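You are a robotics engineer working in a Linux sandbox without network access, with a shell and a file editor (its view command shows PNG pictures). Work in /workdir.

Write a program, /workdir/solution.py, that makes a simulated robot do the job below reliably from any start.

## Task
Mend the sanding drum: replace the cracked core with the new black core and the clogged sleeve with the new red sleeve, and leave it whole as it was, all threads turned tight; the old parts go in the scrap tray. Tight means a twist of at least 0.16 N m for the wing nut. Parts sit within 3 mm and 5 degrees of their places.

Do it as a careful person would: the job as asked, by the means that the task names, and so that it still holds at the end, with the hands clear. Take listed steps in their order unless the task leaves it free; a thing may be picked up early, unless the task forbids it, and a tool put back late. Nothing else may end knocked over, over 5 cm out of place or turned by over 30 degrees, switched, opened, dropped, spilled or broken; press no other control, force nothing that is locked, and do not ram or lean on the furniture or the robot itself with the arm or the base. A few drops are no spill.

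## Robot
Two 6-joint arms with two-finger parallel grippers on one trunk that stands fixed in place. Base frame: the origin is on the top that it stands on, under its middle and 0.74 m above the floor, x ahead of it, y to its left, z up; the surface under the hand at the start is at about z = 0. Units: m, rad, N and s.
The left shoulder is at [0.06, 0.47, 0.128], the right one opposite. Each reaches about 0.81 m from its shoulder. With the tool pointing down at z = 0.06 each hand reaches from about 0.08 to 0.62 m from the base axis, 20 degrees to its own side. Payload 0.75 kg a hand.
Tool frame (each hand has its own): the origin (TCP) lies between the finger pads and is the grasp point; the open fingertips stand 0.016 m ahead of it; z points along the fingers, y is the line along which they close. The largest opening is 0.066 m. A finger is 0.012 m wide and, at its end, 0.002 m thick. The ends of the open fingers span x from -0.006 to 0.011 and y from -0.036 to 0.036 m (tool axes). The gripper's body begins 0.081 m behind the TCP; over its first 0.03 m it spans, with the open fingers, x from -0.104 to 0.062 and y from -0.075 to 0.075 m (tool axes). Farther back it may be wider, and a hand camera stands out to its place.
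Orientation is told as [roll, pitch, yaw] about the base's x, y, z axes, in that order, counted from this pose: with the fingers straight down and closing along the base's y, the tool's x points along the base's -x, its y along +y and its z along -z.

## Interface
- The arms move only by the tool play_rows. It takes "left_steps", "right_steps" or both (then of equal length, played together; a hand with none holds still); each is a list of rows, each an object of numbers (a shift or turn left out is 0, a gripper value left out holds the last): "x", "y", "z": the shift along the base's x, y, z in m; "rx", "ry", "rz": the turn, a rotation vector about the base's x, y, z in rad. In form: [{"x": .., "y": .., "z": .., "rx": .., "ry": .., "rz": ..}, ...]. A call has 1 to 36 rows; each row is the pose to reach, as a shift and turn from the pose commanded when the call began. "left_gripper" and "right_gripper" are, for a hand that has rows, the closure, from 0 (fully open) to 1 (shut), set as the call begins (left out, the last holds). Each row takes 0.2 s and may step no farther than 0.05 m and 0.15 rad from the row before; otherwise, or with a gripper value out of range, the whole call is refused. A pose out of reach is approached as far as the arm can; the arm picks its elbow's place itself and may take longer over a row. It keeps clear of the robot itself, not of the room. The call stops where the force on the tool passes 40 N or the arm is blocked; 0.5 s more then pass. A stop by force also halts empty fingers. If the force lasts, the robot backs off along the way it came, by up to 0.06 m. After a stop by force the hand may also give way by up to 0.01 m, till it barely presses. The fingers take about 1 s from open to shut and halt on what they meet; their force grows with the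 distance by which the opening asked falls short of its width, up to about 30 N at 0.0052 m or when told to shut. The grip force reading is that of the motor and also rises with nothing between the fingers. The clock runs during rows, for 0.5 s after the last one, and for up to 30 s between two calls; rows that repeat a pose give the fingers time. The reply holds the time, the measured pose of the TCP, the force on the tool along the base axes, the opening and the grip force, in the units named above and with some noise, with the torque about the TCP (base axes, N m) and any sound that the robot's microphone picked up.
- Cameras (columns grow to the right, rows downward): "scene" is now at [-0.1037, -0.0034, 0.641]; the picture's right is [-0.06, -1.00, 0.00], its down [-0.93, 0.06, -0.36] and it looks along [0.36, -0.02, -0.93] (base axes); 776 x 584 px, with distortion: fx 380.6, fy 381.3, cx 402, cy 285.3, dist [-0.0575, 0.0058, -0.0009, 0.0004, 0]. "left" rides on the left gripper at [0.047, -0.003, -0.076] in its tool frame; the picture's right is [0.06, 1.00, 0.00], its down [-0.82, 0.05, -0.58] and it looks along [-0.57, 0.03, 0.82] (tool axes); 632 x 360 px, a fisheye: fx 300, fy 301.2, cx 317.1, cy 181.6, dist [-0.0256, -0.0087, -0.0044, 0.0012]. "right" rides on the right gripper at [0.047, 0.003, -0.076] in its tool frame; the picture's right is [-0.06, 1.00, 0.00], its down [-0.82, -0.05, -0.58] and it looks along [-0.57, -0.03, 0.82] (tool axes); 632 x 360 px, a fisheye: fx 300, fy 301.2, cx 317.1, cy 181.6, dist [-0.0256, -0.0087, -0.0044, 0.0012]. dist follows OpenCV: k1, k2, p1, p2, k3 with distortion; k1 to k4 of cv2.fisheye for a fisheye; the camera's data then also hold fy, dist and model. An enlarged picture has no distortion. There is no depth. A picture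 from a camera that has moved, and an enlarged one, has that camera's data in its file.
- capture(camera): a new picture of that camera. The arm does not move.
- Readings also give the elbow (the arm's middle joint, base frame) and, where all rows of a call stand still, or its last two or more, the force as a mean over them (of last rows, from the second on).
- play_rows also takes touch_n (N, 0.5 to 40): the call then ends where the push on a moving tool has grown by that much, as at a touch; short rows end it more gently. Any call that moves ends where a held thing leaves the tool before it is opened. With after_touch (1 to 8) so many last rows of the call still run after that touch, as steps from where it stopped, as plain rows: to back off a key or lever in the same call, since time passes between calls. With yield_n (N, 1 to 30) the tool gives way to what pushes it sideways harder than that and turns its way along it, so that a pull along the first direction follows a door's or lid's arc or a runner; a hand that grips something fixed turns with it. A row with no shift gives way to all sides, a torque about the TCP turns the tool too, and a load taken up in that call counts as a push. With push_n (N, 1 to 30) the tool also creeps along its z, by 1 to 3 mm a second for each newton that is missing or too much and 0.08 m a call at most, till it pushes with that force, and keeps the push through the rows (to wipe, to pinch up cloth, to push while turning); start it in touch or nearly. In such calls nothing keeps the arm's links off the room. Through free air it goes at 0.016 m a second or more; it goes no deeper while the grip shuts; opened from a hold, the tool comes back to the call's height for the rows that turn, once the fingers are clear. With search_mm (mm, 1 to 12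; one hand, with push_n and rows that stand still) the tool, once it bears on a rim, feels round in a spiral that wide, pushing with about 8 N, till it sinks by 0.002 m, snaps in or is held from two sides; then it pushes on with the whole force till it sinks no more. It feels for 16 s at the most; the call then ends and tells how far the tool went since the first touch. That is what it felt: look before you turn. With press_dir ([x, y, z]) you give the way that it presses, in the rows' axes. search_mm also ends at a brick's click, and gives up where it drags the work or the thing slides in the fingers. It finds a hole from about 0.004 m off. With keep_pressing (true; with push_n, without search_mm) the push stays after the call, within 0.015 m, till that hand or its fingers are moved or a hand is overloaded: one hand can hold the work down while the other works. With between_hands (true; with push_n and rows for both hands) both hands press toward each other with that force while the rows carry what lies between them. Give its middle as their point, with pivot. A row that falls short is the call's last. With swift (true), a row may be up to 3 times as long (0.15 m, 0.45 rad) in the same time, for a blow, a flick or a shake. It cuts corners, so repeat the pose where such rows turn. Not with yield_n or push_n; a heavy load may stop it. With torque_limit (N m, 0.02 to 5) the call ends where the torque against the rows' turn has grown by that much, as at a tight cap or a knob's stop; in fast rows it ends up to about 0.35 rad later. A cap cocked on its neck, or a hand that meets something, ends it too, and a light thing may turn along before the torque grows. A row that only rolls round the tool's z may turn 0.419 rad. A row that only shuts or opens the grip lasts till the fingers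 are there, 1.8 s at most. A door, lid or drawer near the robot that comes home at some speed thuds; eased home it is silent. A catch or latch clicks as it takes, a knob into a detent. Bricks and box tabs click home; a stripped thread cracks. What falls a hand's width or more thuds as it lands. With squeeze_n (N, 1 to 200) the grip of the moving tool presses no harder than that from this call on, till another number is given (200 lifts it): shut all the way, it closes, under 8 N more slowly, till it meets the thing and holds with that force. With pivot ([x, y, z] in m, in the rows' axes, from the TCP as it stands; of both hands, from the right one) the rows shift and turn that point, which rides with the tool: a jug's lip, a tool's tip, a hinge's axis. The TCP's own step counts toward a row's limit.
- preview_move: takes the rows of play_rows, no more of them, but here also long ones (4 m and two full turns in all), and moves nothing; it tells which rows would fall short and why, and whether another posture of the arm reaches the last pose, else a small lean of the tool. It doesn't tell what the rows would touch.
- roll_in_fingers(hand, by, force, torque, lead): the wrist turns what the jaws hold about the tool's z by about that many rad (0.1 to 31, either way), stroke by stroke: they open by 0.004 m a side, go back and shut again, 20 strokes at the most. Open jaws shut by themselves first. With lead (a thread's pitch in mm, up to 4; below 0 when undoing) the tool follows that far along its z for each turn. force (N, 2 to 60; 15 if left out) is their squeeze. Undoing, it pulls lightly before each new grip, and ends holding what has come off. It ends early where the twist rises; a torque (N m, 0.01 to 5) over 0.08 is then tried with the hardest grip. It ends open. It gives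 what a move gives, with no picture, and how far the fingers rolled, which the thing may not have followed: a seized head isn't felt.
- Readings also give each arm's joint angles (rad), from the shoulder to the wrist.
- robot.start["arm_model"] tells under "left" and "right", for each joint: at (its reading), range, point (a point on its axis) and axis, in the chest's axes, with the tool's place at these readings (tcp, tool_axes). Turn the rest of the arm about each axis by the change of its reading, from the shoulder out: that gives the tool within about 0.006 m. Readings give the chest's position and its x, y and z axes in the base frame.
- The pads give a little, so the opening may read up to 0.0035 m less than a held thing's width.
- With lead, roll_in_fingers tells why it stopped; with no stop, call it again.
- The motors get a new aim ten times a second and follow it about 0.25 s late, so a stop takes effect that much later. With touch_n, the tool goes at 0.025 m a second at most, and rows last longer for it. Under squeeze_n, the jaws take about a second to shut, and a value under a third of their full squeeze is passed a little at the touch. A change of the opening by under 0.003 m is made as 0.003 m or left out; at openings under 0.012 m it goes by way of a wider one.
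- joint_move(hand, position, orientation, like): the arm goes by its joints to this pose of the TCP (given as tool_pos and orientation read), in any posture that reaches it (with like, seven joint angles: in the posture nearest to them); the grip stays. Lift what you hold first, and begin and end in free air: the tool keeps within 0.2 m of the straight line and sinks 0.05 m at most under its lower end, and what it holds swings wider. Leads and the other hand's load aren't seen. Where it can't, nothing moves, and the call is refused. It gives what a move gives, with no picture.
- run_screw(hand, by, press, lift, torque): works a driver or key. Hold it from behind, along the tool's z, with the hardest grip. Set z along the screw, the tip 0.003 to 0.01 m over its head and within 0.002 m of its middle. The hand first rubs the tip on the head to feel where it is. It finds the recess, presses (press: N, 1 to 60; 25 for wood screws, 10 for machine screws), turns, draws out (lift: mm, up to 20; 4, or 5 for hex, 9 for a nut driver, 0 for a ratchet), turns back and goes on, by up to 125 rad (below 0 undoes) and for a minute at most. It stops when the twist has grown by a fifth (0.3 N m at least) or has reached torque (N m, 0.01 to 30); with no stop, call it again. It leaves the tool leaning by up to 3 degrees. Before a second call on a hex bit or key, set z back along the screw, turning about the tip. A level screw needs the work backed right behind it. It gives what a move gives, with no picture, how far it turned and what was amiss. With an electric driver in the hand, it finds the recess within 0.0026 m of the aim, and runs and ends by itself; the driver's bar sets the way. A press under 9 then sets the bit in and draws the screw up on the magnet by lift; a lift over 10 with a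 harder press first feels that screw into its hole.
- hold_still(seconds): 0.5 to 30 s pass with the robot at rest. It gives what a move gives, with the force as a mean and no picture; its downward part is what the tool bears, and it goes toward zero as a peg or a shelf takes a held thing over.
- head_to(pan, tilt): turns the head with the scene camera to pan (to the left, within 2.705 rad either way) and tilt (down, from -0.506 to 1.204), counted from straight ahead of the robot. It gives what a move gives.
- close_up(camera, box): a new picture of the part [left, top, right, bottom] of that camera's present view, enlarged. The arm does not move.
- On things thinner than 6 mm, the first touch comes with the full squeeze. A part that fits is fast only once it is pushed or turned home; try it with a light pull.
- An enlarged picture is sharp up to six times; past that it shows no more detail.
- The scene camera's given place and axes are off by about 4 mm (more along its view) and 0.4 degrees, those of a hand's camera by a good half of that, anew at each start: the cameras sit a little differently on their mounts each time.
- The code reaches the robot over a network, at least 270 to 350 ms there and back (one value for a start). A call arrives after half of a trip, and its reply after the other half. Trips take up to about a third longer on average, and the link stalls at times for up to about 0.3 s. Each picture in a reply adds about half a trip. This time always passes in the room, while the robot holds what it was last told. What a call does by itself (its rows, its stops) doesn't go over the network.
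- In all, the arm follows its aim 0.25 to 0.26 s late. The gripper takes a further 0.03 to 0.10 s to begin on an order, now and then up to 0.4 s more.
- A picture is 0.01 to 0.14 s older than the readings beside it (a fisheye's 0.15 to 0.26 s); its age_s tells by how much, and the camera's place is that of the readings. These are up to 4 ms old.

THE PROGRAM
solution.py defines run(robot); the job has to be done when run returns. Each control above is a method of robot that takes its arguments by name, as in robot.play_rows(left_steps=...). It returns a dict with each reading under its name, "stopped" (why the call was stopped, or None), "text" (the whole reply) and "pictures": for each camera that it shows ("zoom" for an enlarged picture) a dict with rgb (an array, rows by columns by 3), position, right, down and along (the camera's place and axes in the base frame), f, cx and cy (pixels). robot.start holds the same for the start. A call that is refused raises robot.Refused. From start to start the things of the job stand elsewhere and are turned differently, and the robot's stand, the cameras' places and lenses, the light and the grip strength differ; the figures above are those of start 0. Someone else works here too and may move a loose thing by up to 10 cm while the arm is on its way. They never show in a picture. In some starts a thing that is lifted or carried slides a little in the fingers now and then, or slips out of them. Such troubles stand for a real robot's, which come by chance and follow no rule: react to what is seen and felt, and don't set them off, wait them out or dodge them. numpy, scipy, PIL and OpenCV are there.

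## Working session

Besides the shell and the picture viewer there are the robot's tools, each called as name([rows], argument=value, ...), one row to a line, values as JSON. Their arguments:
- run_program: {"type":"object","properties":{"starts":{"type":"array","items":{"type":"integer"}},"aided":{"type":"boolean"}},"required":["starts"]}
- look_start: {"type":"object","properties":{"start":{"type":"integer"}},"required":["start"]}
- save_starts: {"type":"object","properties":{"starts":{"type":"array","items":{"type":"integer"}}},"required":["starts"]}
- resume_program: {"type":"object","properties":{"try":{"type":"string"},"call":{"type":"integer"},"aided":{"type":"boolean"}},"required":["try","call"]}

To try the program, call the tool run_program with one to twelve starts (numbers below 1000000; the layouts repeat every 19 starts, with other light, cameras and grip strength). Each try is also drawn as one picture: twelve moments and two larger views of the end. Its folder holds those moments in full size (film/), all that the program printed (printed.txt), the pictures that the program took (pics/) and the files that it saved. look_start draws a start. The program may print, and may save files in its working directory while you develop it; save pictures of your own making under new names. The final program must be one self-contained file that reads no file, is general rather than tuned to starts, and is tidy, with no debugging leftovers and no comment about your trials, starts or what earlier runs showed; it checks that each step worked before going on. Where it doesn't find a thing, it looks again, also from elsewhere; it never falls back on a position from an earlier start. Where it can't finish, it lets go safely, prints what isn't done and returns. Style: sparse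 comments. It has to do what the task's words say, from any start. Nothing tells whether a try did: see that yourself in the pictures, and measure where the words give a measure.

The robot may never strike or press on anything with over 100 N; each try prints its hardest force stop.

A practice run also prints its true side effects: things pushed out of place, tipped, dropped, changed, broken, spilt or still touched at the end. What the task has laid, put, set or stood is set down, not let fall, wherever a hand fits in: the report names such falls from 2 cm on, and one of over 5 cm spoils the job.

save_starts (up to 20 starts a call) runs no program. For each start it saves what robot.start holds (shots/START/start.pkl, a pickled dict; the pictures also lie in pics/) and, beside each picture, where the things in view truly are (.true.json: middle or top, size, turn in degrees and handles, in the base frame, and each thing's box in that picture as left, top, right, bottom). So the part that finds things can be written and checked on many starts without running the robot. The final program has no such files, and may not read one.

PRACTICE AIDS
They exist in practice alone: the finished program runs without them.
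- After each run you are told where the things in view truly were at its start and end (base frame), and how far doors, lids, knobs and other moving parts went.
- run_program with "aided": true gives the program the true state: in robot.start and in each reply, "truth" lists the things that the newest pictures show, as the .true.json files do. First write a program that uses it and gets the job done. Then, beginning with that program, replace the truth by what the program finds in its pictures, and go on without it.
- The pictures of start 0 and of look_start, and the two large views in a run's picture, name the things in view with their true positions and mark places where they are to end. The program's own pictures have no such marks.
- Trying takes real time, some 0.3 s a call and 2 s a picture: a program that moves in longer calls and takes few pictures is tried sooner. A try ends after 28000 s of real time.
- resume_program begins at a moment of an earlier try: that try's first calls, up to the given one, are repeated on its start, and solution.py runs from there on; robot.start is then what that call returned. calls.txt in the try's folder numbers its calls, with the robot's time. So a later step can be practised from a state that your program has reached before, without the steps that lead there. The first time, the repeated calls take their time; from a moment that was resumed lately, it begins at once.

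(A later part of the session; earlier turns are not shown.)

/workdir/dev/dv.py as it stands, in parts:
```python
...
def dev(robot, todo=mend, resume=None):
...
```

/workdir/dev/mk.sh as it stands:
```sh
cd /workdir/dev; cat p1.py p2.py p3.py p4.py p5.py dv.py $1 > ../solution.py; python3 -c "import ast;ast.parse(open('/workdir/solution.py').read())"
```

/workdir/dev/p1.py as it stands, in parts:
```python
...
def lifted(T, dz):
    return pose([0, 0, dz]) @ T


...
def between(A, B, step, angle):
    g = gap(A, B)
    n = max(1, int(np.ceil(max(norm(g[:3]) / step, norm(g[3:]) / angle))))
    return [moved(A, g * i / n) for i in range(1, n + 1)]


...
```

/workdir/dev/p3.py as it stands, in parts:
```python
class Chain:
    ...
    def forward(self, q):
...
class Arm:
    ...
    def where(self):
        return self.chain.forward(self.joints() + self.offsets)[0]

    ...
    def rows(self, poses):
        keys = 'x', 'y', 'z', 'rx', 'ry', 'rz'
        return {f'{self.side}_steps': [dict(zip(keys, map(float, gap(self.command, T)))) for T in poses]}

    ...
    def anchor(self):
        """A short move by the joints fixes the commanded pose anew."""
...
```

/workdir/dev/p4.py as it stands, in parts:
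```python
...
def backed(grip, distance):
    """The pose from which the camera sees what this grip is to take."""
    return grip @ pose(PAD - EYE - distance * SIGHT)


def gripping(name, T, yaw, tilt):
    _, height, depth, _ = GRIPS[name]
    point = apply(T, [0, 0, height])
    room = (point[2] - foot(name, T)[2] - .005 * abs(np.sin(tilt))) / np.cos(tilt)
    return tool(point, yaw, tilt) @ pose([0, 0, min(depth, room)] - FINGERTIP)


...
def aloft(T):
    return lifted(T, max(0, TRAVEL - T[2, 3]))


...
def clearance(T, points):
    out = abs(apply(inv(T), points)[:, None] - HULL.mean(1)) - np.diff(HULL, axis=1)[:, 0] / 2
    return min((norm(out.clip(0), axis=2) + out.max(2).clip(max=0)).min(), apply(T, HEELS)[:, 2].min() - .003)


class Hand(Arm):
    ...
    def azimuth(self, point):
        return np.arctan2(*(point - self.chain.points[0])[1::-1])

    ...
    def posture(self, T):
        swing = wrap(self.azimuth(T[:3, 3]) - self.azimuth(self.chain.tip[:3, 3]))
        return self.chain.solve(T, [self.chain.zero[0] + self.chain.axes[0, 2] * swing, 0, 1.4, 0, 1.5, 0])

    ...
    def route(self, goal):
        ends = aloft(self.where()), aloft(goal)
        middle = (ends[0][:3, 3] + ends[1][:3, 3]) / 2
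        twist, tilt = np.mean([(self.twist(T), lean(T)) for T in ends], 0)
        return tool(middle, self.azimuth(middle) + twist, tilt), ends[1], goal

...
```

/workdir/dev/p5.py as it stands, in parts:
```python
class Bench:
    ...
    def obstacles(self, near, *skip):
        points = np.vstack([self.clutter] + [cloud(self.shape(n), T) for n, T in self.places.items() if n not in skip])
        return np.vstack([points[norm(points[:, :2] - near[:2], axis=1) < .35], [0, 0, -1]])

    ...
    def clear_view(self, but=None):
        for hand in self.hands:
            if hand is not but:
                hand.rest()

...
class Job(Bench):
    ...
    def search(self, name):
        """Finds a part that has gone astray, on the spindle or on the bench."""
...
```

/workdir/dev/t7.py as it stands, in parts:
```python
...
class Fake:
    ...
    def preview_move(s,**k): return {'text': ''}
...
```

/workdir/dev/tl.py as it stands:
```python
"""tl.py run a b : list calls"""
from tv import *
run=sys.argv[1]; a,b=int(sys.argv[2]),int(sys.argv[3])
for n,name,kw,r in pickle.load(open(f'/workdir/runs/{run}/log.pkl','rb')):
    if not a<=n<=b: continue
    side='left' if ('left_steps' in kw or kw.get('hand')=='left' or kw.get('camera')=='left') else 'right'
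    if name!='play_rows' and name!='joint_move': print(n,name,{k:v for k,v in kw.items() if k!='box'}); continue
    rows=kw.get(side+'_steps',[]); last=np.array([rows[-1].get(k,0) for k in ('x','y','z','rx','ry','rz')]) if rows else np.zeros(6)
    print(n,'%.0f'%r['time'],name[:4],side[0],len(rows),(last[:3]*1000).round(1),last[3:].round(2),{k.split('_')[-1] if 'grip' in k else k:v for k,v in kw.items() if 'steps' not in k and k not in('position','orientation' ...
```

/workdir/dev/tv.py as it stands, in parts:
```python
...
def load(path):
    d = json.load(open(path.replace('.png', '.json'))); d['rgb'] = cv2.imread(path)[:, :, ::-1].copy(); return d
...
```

View /tmp/a.png

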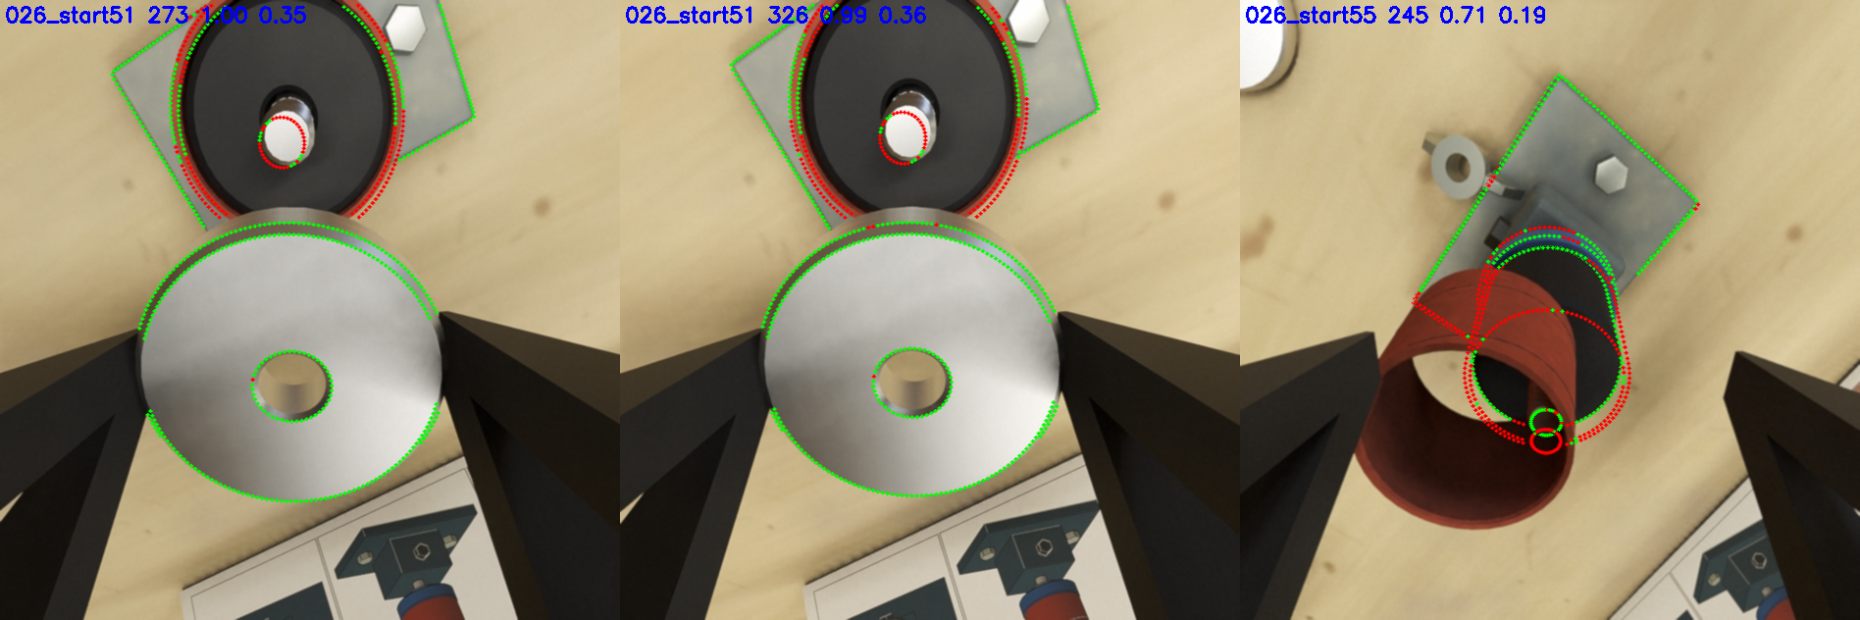

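```bash
cd /workdir/dev; ls ../runs/026_start39/cp*.pkl | tr '\n' ' '; cat > e15.py <<'EOF'
def todo(job, b):
    h = job.hands[0]; job.clear_view(); h.anchor()
    P = job.places['black core']; az = h.azimuth(P[:3, 3]); pts = job.obstacles(P[:3, 3], 'black core')
    for tilt in (-.35, -.2, 0, .2, .35, .5):
        line = ''
        for tw in (-2.25, -1.5, -.75, -.5, -.25, 0, .25, .5, .75, 1.5, 2.25):
            T = gripping('black core', P, az + tw, tilt)
            goal = h.chain.forward(h.posture(lifted(T, -.01)) - h.offsets)[0]
            out = []
            for fine in (0, 1):
                poses = [aloft(h.where()), *h.route(goal)]
                if fine: poses = poses[:-1] + between(poses[-2], goal, .008, 1)
                t = b.preview_move(**h.rows(poses))['text']; m = re.search(r'short by ([\d.]+)', t)
                out.append('ok' if t == 'every row is in reach' else m[1][2:] + ('b' if 'body' in t else 'j') if m else t)
            line += ' %s/%s c%d' % (*out, 1000 * min(clearance(X, pts) for X in (T, aloft(T), backed(T, .18))))
        print(tilt, line)
def run(robot):
    dev(robot, todo, '026_start39/cp182')
EOF
sh mk.sh e15.py; sed -n 181,190p ../runs/026_start39/calls.txt
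```

```text
../runs/026_start39/cp110.pkl ../runs/026_start39/cp114.pkl ../runs/026_start39/cp149.pkl ../runs/026_start39/cp182.pkl ../runs/026_start39/cp197.pkl ../runs/026_start39/cp2.pkl ../runs/026_start39/cp209.pkl ../runs/026_start39/cp227.pkl ../runs/026_start39/cp28.pkl ../runs/026_start39/cp6.pkl ../runs/026_start39/cp71.pkl ../runs/026_start39/cp85.pkl ../runs/026_start39/cp91.pkl 181 390.9 s close_up
182 393.8 s play_rows
183 397.4 s play_rows
184 397.8 s preview_move
185 398.7 s preview_move
186 399.1 s preview_move
187 399.7 s preview_move
188 404.8 s play_rows
189 405.2 s close_up
190 407.1 s play_rows
```

resume_program(try="026_start39", call=182, aided=true)

```text
start 39: the program ran to its end; ended at 454 s after 134 calls; force stops 0; side effects: none; picture: runs/027_start39/film.png
truly, at the start (base frame, m): guide wheel middle [0.3, 0.09, 0.068], turned -90.0 degrees; black core middle [0.197, 0.394, 0.025], turned 142.0 degrees; red sleeve middle [0.212, 0.269, 0.025], turned 114.0 degrees; clamp washer middle [0.3, 0.09, 0.13], turned -90.0 degrees; wing nut middle [0.3, 0.09, 0.149], turned -90.0 degrees; clogged sleeve middle [0.3, 0.09, 0.099], turned -90.0 degrees; scrap tray top [0.167, -0.215, 0.004], turned -93.0 degrees; scrap tray middle [0.167, -0.215, 0.018], turned -93.0 degrees
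truly, at the end (base frame, m): guide wheel middle [0.301, 0.09, 0.068], turned -90.0 degrees; black core middle [0.197, 0.394, 0.025], turned 142.0 degrees; red sleeve middle [0.212, 0.269, 0.025], turned 114.0 degrees; clamp washer middle [0.06, 0.105, 0.006], turned -89.0 degrees; wing nut middle [0.395, 0.149, 0.012], turned -93.0 degrees; cracked core middle [0.165, -0.252, 0.029], turned -92.0 degrees; clogged sleeve middle [0.172, -0.178, 0.029], turned -71.0 degrees; scrap tray top [0.168, -0.213, 0.004], turned -93.0 degrees; scrap tray middle [0.168, -0.213, 0.018], turned -93.0 degrees
-0.35  053b/007b c-13 048b/009b c-4 ok/ok c16 ok/ok c15 ok/ok c19 ok/ok c21 ok/ok c20 ok/ok c14 ok/ok c12 058b/01b c-5 061b/01b c-63
-0.2  047b/011b c-13 05b/01b c-4 ok/005b c12 ok/ok c4 ok/ok c6 ok/ok c7 ok/ok c6 ok/ok c1 ok/ok c7 059b/007b c-5 056b/004b c-56
0  039b/01b c-11 05b/004b c-12 03b/009b c5 ok/ok c1 ok/ok c-6 ok/ok c-10 ok/ok c-8 ok/ok c-2 02b/01b c-2 059b/007b c-5 046b/011b c-25
0.2  021b/007b c-5 053b/007b c-12 047b/009b c-40 03b/006b c-42 ok/ok c-41 ok/ok c-26 004b/003b c-13 019b/009b c-7 035b/009b c-10 058b/008b c-5 031b/007b c-3
0.35  ok/ok c3 056b/011b c-12 055b/009b c-73 042b/003b c-71 03b/005b c-56 014b/005b c-39 014b/005b c-17 032b/006b c-22 044b/011b c-17 058b/008b c-4 ok/006b c3
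0.5  ok/ok c8 059b/005b c-12 06b/005b c-73 051b/003b c-69 04b/007b c-68 031b/004b c-42 034b/008b c-39 039b/006b c-39 051b/01b c-27 06b/01b c-4 ok/ok c11
```

```bash
cd /workdir/dev; python3 tl.py 026_start39 227 300 | grep -v preview | cut -c1-200; python3 - <<'EOF'
import pickle
L=pickle.load(open('/workdir/runs/026_start39/log.pkl','rb'))
for n,name,kw,r in L:
    if n in (195,226,227): print(n,{k:v for k,v in r.items() if k!='truth' and not k.startswith('right')})
EOF
for s in 39 51 60; do grep -A9 "DROP wing" ../runs/026_start$s/trace.txt | grep -E "DROP|search " | cut -c1-160; done
```

```text
227 452 play l 11 [  4.8  -2.7 162.6] [ 0.02 -0.02  0.02] {} -> [194.5 398.4  78.7] [ 0.02 -0.66  1.7 ] F [2.2, -4.1, 0.6] T 0.11 w 0.066 0.0  
296 486 play l 12 [0.9 0.9 3.7] [-0. -0. -0.] {} -> [194.1 398.9  78.1] [ 0.02 -0.65  1.7 ] F [-0.2, -0.8, -0.9] T -0.02 w 0.066 0.1  
297 487 play l 12 [0.5 1.2 3.7] [-0.   -0.01 -0.01] {} -> [194.1 398.9  78.1] [ 0.02 -0.65  1.7 ] F [0.2, 0.0, 0.3] T 0.02 w 0.066 0.1  
298 488 play l 12 [0.9 0.8 3.7] [-0.   -0.01 -0.01] {} -> [194.5 397.9  76.3] [ 0.02 -0.65  1.7 ] F [-0.2, -1.4, 3.6] T 0.04 w 0.066 0.0  
299 490 play l 21 [111.   76.3 107.7] [-0.53  0.55 -1.66] {} -> [194.4 398.   76. ] [ 0.02 -0.65  1.7 ] F [-0.5, -0.6, 2.2] T 0.05 w 0.066 0.1  
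195 {'stopped': None, 'time': 413.7, 'left_tool_pos': [0.2006, 0.3924, 0.0585], 'left_orientation': [-0.007, -0.354, 1.71], 'left_force': [1.2, -0.2, 4.0], 'left_torque': [0.12, 0.18, 0.06], 'left_grip_width': 0.066, 'left_finger_force': 0.0, 'left_joint angles': [0.777, -0.281, 0.0, 2.524, -0.236, 1.19, 2.606], 'left_elbow': [0.0408, 0.4881, 0.4332], 'left hand out of reach, approached as far as the arm can': "row 2 (row 2: the arm would meet the robot's body; short by 0.008 m and 0.0 rad)", "left joints allow a turn about the tool's z of": [0.0, -0.349], 'chest position': [-0.0001, 0.0001, 0.1281], 'chest axes': [[1.0, 0.0, 0.0], [0.0, 1.0, 0.0], [0.0, 0.0, 1.0]], 'head pan, tilt': [-0.002, 1.1]}
226 {'stopped': None, 'time': 450.9, 'left_tool_pos': [0.1946, 0.3982, 0.0787], 'left_orientation': [0.019, -0.656, 1.704], 'left_force': [2.4, -3.8, 0.5], 'left_torque': [0.13, 0.12, 0.07], 'left_grip_width': 0.066, 'left_finger_force': 0.0, 'left_joint angles': [0.892, -0.133, 0.0, 2.416, -0.305, 1.454, 2.731], 'left_elbow': [0.072, 0.455, 0.4329], "left joints allow a turn about the tool's z of": [0.0, -0.175], 'chest position': [-0.0001, 0.0001, 0.1281], 'chest axes': [[1.0, 0.0, 0.0], [0.0, 1.0, 0.0], [0.0, 0.0, 1.0]], 'head pan, tilt': [-0.002, 1.1]}
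227 {'stopped': None, 'time': 452.0, 'left_tool_pos': [0.1945, 0.3984, 0.0787], 'left_orientation': [0.021, -0.656, 1.704], 'left_force': [2.2, -4.1, 0.6], 'left_torque': [0.15, 0.09, 0.11], 'left_grip_width': 0.066, 'left_finger_force': 0.0, 'left_joint angles': [0.892, -0.133, 0.0, 2.416, -0.305, 1.454, 2.731], 'left_elbow': [0.072, 0.455, 0.4329], 'left hand out of reach, approached as far as the arm can': "row 1 (row 1: the arm would meet the robot's body; short by 0.025 m and 0.017 rad)", "left joints allow a turn about the tool's z of": [0.0, -0.175], 'chest position': [-0.0001, 0.0001, 0.1281], 'chest axes': [[1.0, 0.0, 0.0], [0.0, 1.0, 0.0], [0.0, 0.0, 1.0]], 'head pan, tilt': [-0.002, 1.1]}
83 213s DROP wing nut 0 u0.95 [299.1  90.2 173.5] r[ -0.   -0.2 -89. ]
85 217s STEP search wing nut
91 226s     recognise search q0.99 [396.8 147.9  -2.9] r[  0.1  -1.6 176.5] at [397 159   0]
91 226s   search [394.4 147.2   0.2] r[  0.    0.  176.5] foot [394 147   0] wing nut [395 149  12] y-93.0 t0
85 207s DROP wing nut 0 u0.90 [298.2 -12.3 173.8] r[ 0.2 -0.1 32.6]
87 209s STEP search wing nut
93 219s     recognise search q0.97 [164.   56.5  11.4] r[-47.7  89.9  23. ] at [167  59   0]
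93 219s   search [164.   56.5  11.5] r[-47.7  89.9  23. ] foot [170  62   0] wing nut [176  66   9] y136.0 t100
83 209s DROP wing nut 0 u0.78 [149.   92.1 174.7] r[ 0.2 -0.  72.1]
85 211s STEP search wing nut
87 217s   search on stack wing nut [150  90 158] y-19.0 t0
```

```bash
cd /workdir/dev; wc -l p*.py; cat p1.py p2.py
```

```text
   85 p1.py
  285 p2.py
  137 p3.py
  202 p4.py
  546 p5.py
   12 p6.py
   15 plot.py
 1282 total
import re
from contextlib import suppress
from functools import partial
from itertools import product

import cv2
import numpy as np
from scipy.optimize import least_squares
from scipy.spatial import cKDTree
from scipy.spatial.transform import Rotation

inv, norm = np.linalg.inv, np.linalg.norm
DOWN = np.diag([-1., 1., -1.])


class Trouble(Exception):
    """A step did not work and cannot be mended."""


class Mishap(Exception):
    """A step went wrong and can be tried again."""


def turn(vector):
    return Rotation.from_rotvec(vector).as_matrix()


def turn_vector(R):
    return Rotation.from_matrix(R).as_rotvec()


def unit(v):
    return v / (norm(v, axis=-1, keepdims=True) + 1e-12)


def pose(p, R=None):
    T = np.eye(4)
    T[:3, 3] = p
    T[:3, :3] = np.eye(3) if R is None else R
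    return T


def upright(x, y, z=0., yaw=0.):
    return pose([x, y, z], turn([0, 0, yaw]))


def lifted(T, dz):
    return pose([0, 0, dz]) @ T


def apply(T, points):
    return np.asarray(points) @ T[:3, :3].T + T[:3, 3]


def gap(A, B):
    """Shift and turn that lead from pose A to pose B."""
    return np.r_[B[:3, 3] - A[:3, 3], turn_vector(B[:3, :3] @ A[:3, :3].T)]


def moved(T, step):
    return pose(T[:3, 3] + step[:3], turn(step[3:]) @ T[:3, :3])


def between(A, B, step, angle):
    g = gap(A, B)
    n = max(1, int(np.ceil(max(norm(g[:3]) / step, norm(g[3:]) / angle))))
    return [moved(A, g * i / n) for i in range(1, n + 1)]


def tool(p, yaw, tilt=0.):
    """Tool pose with the fingers down, leaning by tilt towards the heading yaw."""
    return pose(p, turn([0, 0, yaw]) @ turn([0, -tilt, 0]) @ DOWN)


def heading(T):
    return np.arctan2(-T[0, 1], T[1, 1])


def lean(T):
    return np.arctan2(-T[2, 0], -T[2, 2])


def wrap(angle, period=2 * np.pi):
    return (angle + period / 2) % period - period / 2

COOL, DARK, RED, YELLOW, ANY, STEEL, HIDES = range(7)


def rings(*profile):
    """Points of a turned body, from pairs of radius and height in mm."""
    a = np.linspace(0, 2 * np.pi, 72, endpoint=False)
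    return np.vstack([np.c_[r * np.cos(a), r * np.sin(a), np.full(72, z)] for r, z in profile]) / 1000


def slab(length, width, corner, *profile):
    """Points of a rounded rectangle, from pairs of inset and height in mm."""
    points = rings(*[(corner - inset, z) for inset, z in profile])
    return points + np.sign(points) * [length / 2 - corner, width / 2 - corner, 0] / 1000


def wing(side):
    edge = (10.6, 3.2), (18.8, 6.3), (23.8, 18), (23.9, 19.6), (22.8, 21.7), (20.5, 23.6), (19, 23.8), (17.3, 23), (9, 14)
    return np.array([[x, side * r, z] for r, z in edge for x in (-2.5, 2.5)]) / 1000


def fingers(width):
    corners = np.array([[8.4, .25, 16.8], [-1.7, .25, 16.8], [8.4, 1.7, 16.8], [-1.7, 1.7, 16.8],
                        [24, .25, -63.2], [-15.4, .25, -63.2], [24, 37.6, -63.2], [-15.4, 37.6, -63.2]]) / 1000
    return [((corners + [0, width / 2, 0]) * [1, side, 1], DARK, 2 + side) for side in (-1, 1)]


# A shape is a list of convex pieces, from the top down: points, look of the edge, group for the coarse search.
CORE = rings((21, 0), (23, 2), (23, 48), (21, 50))
SLEEVE = rings((25.5, 0), (26, .5), (26, 49), (25.5, 49.5))
SHAPES = {
    'wing nut': [(rings((5.25, 14.2)), ANY, 1), (wing(1), ANY, 1), (wing(-1), ANY, 1), (rings((9, 14.2)), ANY, 1),
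                 (rings((11.25, 0), (9, 14.2)), ANY, 1), (rings((11.25, 0)), ANY, 1), (rings((5.25, 0)), ANY, 1)],
    'washer': [(rings((6.5, 12)), ANY, 0), (rings((24.25, 12)), ANY, 1), (rings((25.5, 10.75)), STEEL, 1),
               (rings((24.25, 0), (25.5, 1.25), (25.5, 10.75), (24.25, 12)), HIDES, 0)],
    'clogged sleeve': [(rings((24.2, 49.5)), ANY, 1), (SLEEVE, ANY, 1), (rings((24.2, 0)), ANY, 1)],
    'red sleeve': [(rings((24.2, 49.5)), ANY, 0), (SLEEVE, RED, 1), (rings((24.2, 0)), ANY, 0)],
    'cracked core': [(CORE, ANY, 1)],
    'black core': [(CORE, DARK, 1)],
    'tray': [(slab(170, 130, 12, (3, 0), (0, 35)), YELLOW, 1)]}
SEATS = {'wing nut': .136, 'washer': .124, 'clogged sleeve': .074, 'red sleeve': .074, 'cracked core': .074,
         'black core': .074}
TIP = .154
CELL = .0025
GRID = np.moveaxis(np.mgrid[-.15:.6:CELL, -.55:.55:CELL], 0, -1)

# Size, height and colour of the patch that a thing makes on the bench.
PATCHES = {
    'stand': ((.08, .12), .008, lambda light, red, yellow: (red + yellow < -.13) & (light > -.9) & (light < .05)),
    'tray': ((.17, .13), .018, lambda light, red, yellow: (yellow > .28) & (red < .25)),
    'black core': ((.046, .046), .025, lambda light, red, yellow: (light < -1) & (red < .2)),
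    'red sleeve': ((.052, .052), .025, lambda light, red, yellow: red > .3)}


# How a part may come to rest: lean of its axis, and roll about it.
LYING = [(0, 0), (np.pi / 2, 0)]
RESTS = {'wing nut': [(0, 0), (1.745, .24), (1.745, -.24), (np.pi, 0), (.6, 0), (.6, np.pi / 2)], 'washer': [(0, 0), (.3, 0)],
         'clogged sleeve': LYING, 'red sleeve': LYING, 'cracked core': LYING, 'black core': LYING}


def body(name, T):
    return apply(T, np.vstack([piece[0] for piece in SHAPES[name]]))


def foot(name, T):
    """The point under a part's middle, level with its lowest point."""
    points = body(name, T)
    return np.r_[points[:, :2].mean(0), points[:, 2].min()]


def slant(T):
    return np.arccos(np.clip(T[2, 2], -1, 1))


def is_bench(light, red, yellow):
    return (light > -.75) & (red + yellow > -.11) & (red + yellow < .28)


def stand_shape(stack):
    """The stand with these parts on it, lowest first."""
    top = 1000 * max([.074] + [SEATS[name] + body(name, np.eye(4))[:, 2].max() for name in stack])
    pieces = [] if 'wing nut' in stack else [(rings((4, 154.5)), ANY, 0), (rings((4, 154.5), (5, 153.5), (5, top)), HIDES, 0)]
    shown = [name for name in stack if name != 'wing nut'][-1:]
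    for name in reversed(stack):
        pieces += [(points + [0, 0, SEATS[name]], cue if name in shown else HIDES, 2 * group)
                   for points, cue, group in SHAPES[name] if points[:, 2].any()]
    return pieces + [(rings((26, 62), (26.5, 62.7), (26.5, 73.3), (26, 74)), COOL, 0 if stack else 2),
                     (slab(54, 54, 4, (0, 8), (0, 48)), HIDES, 0),
                     (slab(80, 120, 1.5, (.7, 0), (0, 1), (0, 7), (.7, 8)), COOL, 1)]


def patches(size, mask, other, seen):
    """Places where the mask fills a patch of this size with little else around it, best first."""
    yaws = np.arange(0, np.pi, np.pi / 18) if size[0] != size[1] else [0.]
    half = int((norm(size) / 2 + .03) / CELL)
    cells = np.moveaxis(np.mgrid[-half:half + 1, -half:half + 1], 0, -1) * CELL
    scores = []
    for yaw in yaws:
        out = (abs(cells @ turn([0, 0, yaw])[:2, :2]) - np.array(size) / 2).max(-1)
        inner, band = out < 0, (out > .012) & (out < .028)
        hits, area, clutter, around = [cv2.filter2D((m & seen).astype(np.float32), -1, k / k.sum(), borderType=0)
                                       for m, k in ((mask, inner), (seen, inner), (other, band), (seen, band))]
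        scores.append(hits / (area + .1) * (1 - 1.6 * clutter / (around + .05)))
    score, which = np.max(scores, 0), np.argmax(scores, 0)
    for _ in range(8):
        at = np.unravel_index(score.argmax(), score.shape)
        if score[at] > .08:
            yield upright(*GRID[at], 0, yaws[which[at]])
        score[norm(GRID - GRID[at], axis=2) < max(.05, min(size))] = 0


def sample(image, spots):
    flat = spots.astype(np.float32).reshape(len(spots), -1, 2)
    return cv2.remap(image, flat, None, cv2.INTER_LINEAR, borderMode=cv2.BORDER_REPLICATE).reshape(*spots.shape[:-1], -1)


class Shot:
    """A picture, and the fitting of shapes to its edges."""

    def __init__(self, picture, correction=np.eye(4)):
        axes = Rotation.from_matrix(np.array([picture[k] for k in ('right', 'down', 'along')]).T).as_matrix()
        self.T = correction @ pose(picture['position'], axes)
        self.K = np.array([[picture['f'], 0, picture['cx']], [0, picture.get('fy', picture['f']), picture['cy']], [0, 0, 1]])
        rgb = cv2.undistort(picture['rgb'], self.K, np.array(picture.get('dist', np.zeros(5)), float))
        self.image = cv2.GaussianBlur(rgb.astype(np.float32), (0, 0), .7)
        r, g, b = np.log(cv2.GaussianBlur(self.image, (0, 0), .8) + 12).transpose(2, 0, 1)
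        light = (r + g + b) / 3
        self.cues = np.stack([4 * (b - r), -1.5 * light, 3 * (r - g), 3 * (g - b), 5 * light, 4 * (b - r)])
        self.covers = []

    def project(self, points):
        local = (points - self.T[:3, 3]) @ self.T[:3, :3]
        return local[..., :2] / np.maximum(local[..., 2:], 1e-3) * self.K.diagonal()[:2] + self.K[:2, 2]

    def hull(self, points):
        points = points[cv2.convexHull(self.project(points).astype(np.float32), returnPoints=False)[:, 0]]
        points = np.vstack([points, points[:1]])
        spots = self.project(points)
        return points, spots, unit(np.diff(spots, axis=0))[:, ::-1] * [1, -1]

    def cover(self, shape, T):
        self.covers += [self.hull(apply(T, piece[0])) for piece in shape]

    def shows(self, spots, covers, margin=3):
        seen = ((spots > 5) & (spots < np.array(self.image.shape[1::-1]) - 6)).all(-1)
        for _, corners, normals in covers:
            seen &= (spots @ normals.T - (corners[:-1] * normals).sum(1)).max(-1) > margin
        return seen

    def outline(self, shape, T):
        """Points on the visible edges, with their outward normals in the picture, cues and groups."""
        covers, found = list(self.covers), []
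        above = unit(apply(inv(T), self.T[:3, 3]))[2]
        for points, cue, group in shape if above > .3 else shape[::-1]:
            if not np.ptp(points[:, 2]) and (above if points[0, 2] else -above) < .15:
                continue
            corners, spots, normals = hull = self.hull(apply(T, points))
            run = np.r_[0, np.cumsum(norm(np.diff(spots, axis=0), axis=1))]
            at = np.linspace(0, run[-1], int(np.clip(run[-1] / 5, 40, 300)), endpoint=False)
            points = np.c_[[np.interp(at, run, c) for c in corners.T]].T
            keep = self.shows(self.project(points), covers) & (cue != HIDES)
            side = np.searchsorted(run, at[keep], 'right') - 1
            found.append((points[keep], normals[side], np.full(len(side), cue), np.full(len(side), group)))
            covers.append(hull)
        return [np.concatenate(column) for column in zip(*found)]

    def read_cues(self, spots, cues, blur=0):
        values = np.zeros(spots.shape[:-1])
        for cue in set(cues):
            image = cv2.GaussianBlur(self.cues[cue], (0, 0), blur) if blur else self.cues[cue]
            values[cues == cue] = sample(image, spots[cues == cue])[..., 0]
        return values

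    def best_shift(self, spots, normals, cues, reach, steps=25):
        """The shift in the picture that lays these edges best, and its score."""
        step = max(1.5, reach / steps)
        line = np.arange(-reach, reach + step / 2, step) if reach else np.zeros(1)
        shifts = np.stack(np.meshgrid(line, line), -1).reshape(-1, 2)
        few = slice(None, None, 1 + len(spots) // 120)
        spots, across, cues = spots[few, None] + shifts, (step + 1) * normals[few, None], cues[few]
        along = across[..., ::-1] * [1, -1]
        a, b, c, d = self.read_cues(np.stack([spots - across, spots + across, spots - along, spots + along], 1),
                                    cues, step / 2).transpose(1, 0, 2)
        score = (np.where(cues[:, None] == ANY, abs(a - b), a - b) - abs(c - d)).clip(-.2, .6).mean(0)
        return shifts[score.argmax()], score.max()

    def edges(self, spots, normals, cues, span):
        """How far along its normal each edge lies, and whether one was found."""
        t = np.arange(-span - 4, span + 4.1, .5)
        line = spots[:, None] + t[:, None] * normals[:, None]
        along = normals[:, None, ::-1] * [1.5, -1.5]
        colour = sum(sample(self.image, line + k * along) for k in (-1, 0, 1)) / 3
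        slope = norm(colour[:, 2:] - colour[:, :-2], axis=2)[:, 6:-6]
        cue = self.read_cues(line, cues)
        fits = np.where(cues[:, None] >= ANY, 1, (cue[:, :-16] + cue[:, 3:-13] - cue[:, 13:-3] - cue[:, 16:]).clip(0, 2) / 2)
        t, peak = t[8:-8], (slope[:, 1:-1] >= slope[:, :-2]) & (slope[:, 1:-1] >= slope[:, 2:])
        score = np.sqrt(slope[:, 1:-1]) * fits * peak * np.exp(-(t / span) ** 2)
        i, k = np.arange(len(spots)), score.argmax(1)
        a, b, c = slope[i, k], slope[i, k + 1], slope[i, k + 2]
        return t[k] + .25 * (a - c) / np.minimum(a - 2 * b + c, -1e-6), peak[i, k] & (fits[i, k] > .15) & (b > 3)

    def fit(self, shape, guess, spread, reach=0, start=None):
        """The pose of a shape near the guess, and the share of its edges that the picture bears out."""
        T, prior = guess if start is None else start, np.diag(1 / np.array(spread) ** 2)
        coarse = [(reach, 6), (max(10, reach / 3), 6), (max(6, reach / 12), 5)] if reach else [(0, 8)]
        for stage, (reach, span) in enumerate(coarse + [(0, 5), (0, 3), (0, 2), (0, 2)]):
            points, normals, cues, groups = self.outline(shape, T)
            if (groups > 0).sum() < 12:
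                return guess, 0.
            spots, shifts = self.project(points), np.zeros((len(points), 2))
            for group in set(groups) - {0} if reach else ():
                mine = groups == group if stage else groups > 0
                shifts[mine] = self.best_shift(spots[mine], normals[mine], cues[mine], reach)[0]
            offset, found = self.edges(spots + shifts, normals, cues, span)
            found &= (groups > 0) | (not reach)
            axes = turn([0, 0, heading(guess)]).T
            motions = [*axes, *[np.cross(axis, points - T[:3, 3]) for axis in axes]]
            J = np.array([((self.project(points + 1e-5 * m) - spots) * normals).sum(1) for m in motions]).T / 1e-5
            back = (gap(T, guess).reshape(2, 3) @ axes.T).ravel()
            miss, offset = offset, offset + (shifts * normals).sum(1)
            for scale in np.geomspace(span, max(.6, span / 4), 5):
                weight = found / (1 + (miss / scale) ** 2) ** 2 / (2 * max(1, span / 3)) ** 2
                x = np.linalg.solve((J.T * weight) @ J + prior, (J.T * weight) @ offset + prior @ back)
                miss = offset - J @ x
            T = moved(T, (x.reshape(2, 3) @ axes).ravel())
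        good = found & (abs(miss) < 1.5)
        return T, min(good[groups == group].mean() for group in set(groups) - {0})

    def match(self, shape, guess, spread, reach=0):
        """Fits again from nearer and farther, since an edge close by can mislead one fit."""
        T, share = self.fit(shape, guess, spread, reach)
        for depth, side in (.045, .0005), (-.045, -.0005), (.025, .001), (0, -.0015), (0, .0015), (-.025, 0):
            if .3 < share < .9:
                start = pose(depth * (T[:3, 3] - self.T[:3, 3]) + side * self.T[:3, 1]) @ T
                T, share = max((T, share), self.fit(shape, guess, spread, start=start), key=lambda f: f[1])
        return T, share

    def pixels(self, length, point):
        return length * self.K[0, 0] / norm(point - self.T[:3, 3])

    def box_round(self, spot, box):
        """The part of the box that this picture was taken of which shows the spot and its surroundings."""
        low, high = np.reshape(box, (2, 2))
        scale = (high - low) / self.image.shape[1::-1]
        half = np.clip(self.pixels(.08, spot) * scale.mean(), 45, 130)
        middle = np.clip(low + self.project(spot + [0, 0, .012]) * scale, low + half, high - half)
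        return [int(v) for v in (*(middle - half), *(middle + half))]

    def likeliest(self, shape, guesses, spread, reach, count):
        """The best fit among the guesses whose edges promise most."""
        def promise(T):
            points, normals, cues, groups = self.outline(shape, T)
            main = groups > 0
            return self.best_shift(self.project(points[main]), normals[main], cues[main], reach, 14)[1] if main.sum() > 25 else -1
        fits = [self.fit(shape, T, spread, reach) for T in sorted(guesses, key=promise)[-count:]]
        return self.match(shape, max(fits, key=lambda f: f[1])[0], spread)

    def recognise(self, name, spot):
        """The pose of a loose part near this spot, however it lies."""
        guesses = []
        for tip, roll in RESTS[name]:
            R = turn([0, tip, 0]) @ turn([0, 0, roll])
            rest = pose(-foot(name, pose([0, 0, 0], R)), R)
            yaws = np.arange(0, 2 * np.pi, np.pi / 12) if tip or name == 'wing nut' else [0]
            guesses += [upright(*spot[:2], 0, yaw) @ rest for yaw in yaws]
        T, share = self.likeliest(SHAPES[name], guesses, [.012, .012, .012, .1, .1, .1], self.pixels(.024, spot), 10)
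        return T, share * min(1, self.shows(self.project(body(name, T)), self.covers).mean() / .6)

    def chart(self, height):
        """The level at this height seen from above: light, red and yellow against the bench's, and what is in view."""
        spots = self.project(np.dstack([GRID, np.full(GRID.shape[:2], height)]))
        seen = self.shows(spots, self.covers)
        r, g, b = np.log(sample(self.image, spots) + 12).transpose(2, 0, 1)
        tints = np.array([(r + g + b) / 3, r - g, g - b])
        bench = seen & (tints[0] > 4.5) & (tints[1] + tints[2] > .15) & (tints[2] < .5)
        return tints - (np.median(tints[:, bench], 1)[:, None, None] if bench.any() else 0), seen

    def find(self, name, shape):
        size, height, colour = PATCHES[name]
        tints, seen = self.chart(height)
        for guess in patches(size, colour(*tints), ~is_bench(*tints), seen):
            T, share = self.fit(shape, guess, [.01, .01, 1e-4, 1e-4, 1e-4, .1], .012 * self.K[0, 0] / self.T[2, 3])
            if share > (.5 if name == 'tray' else .7):
                return T
        return None
```

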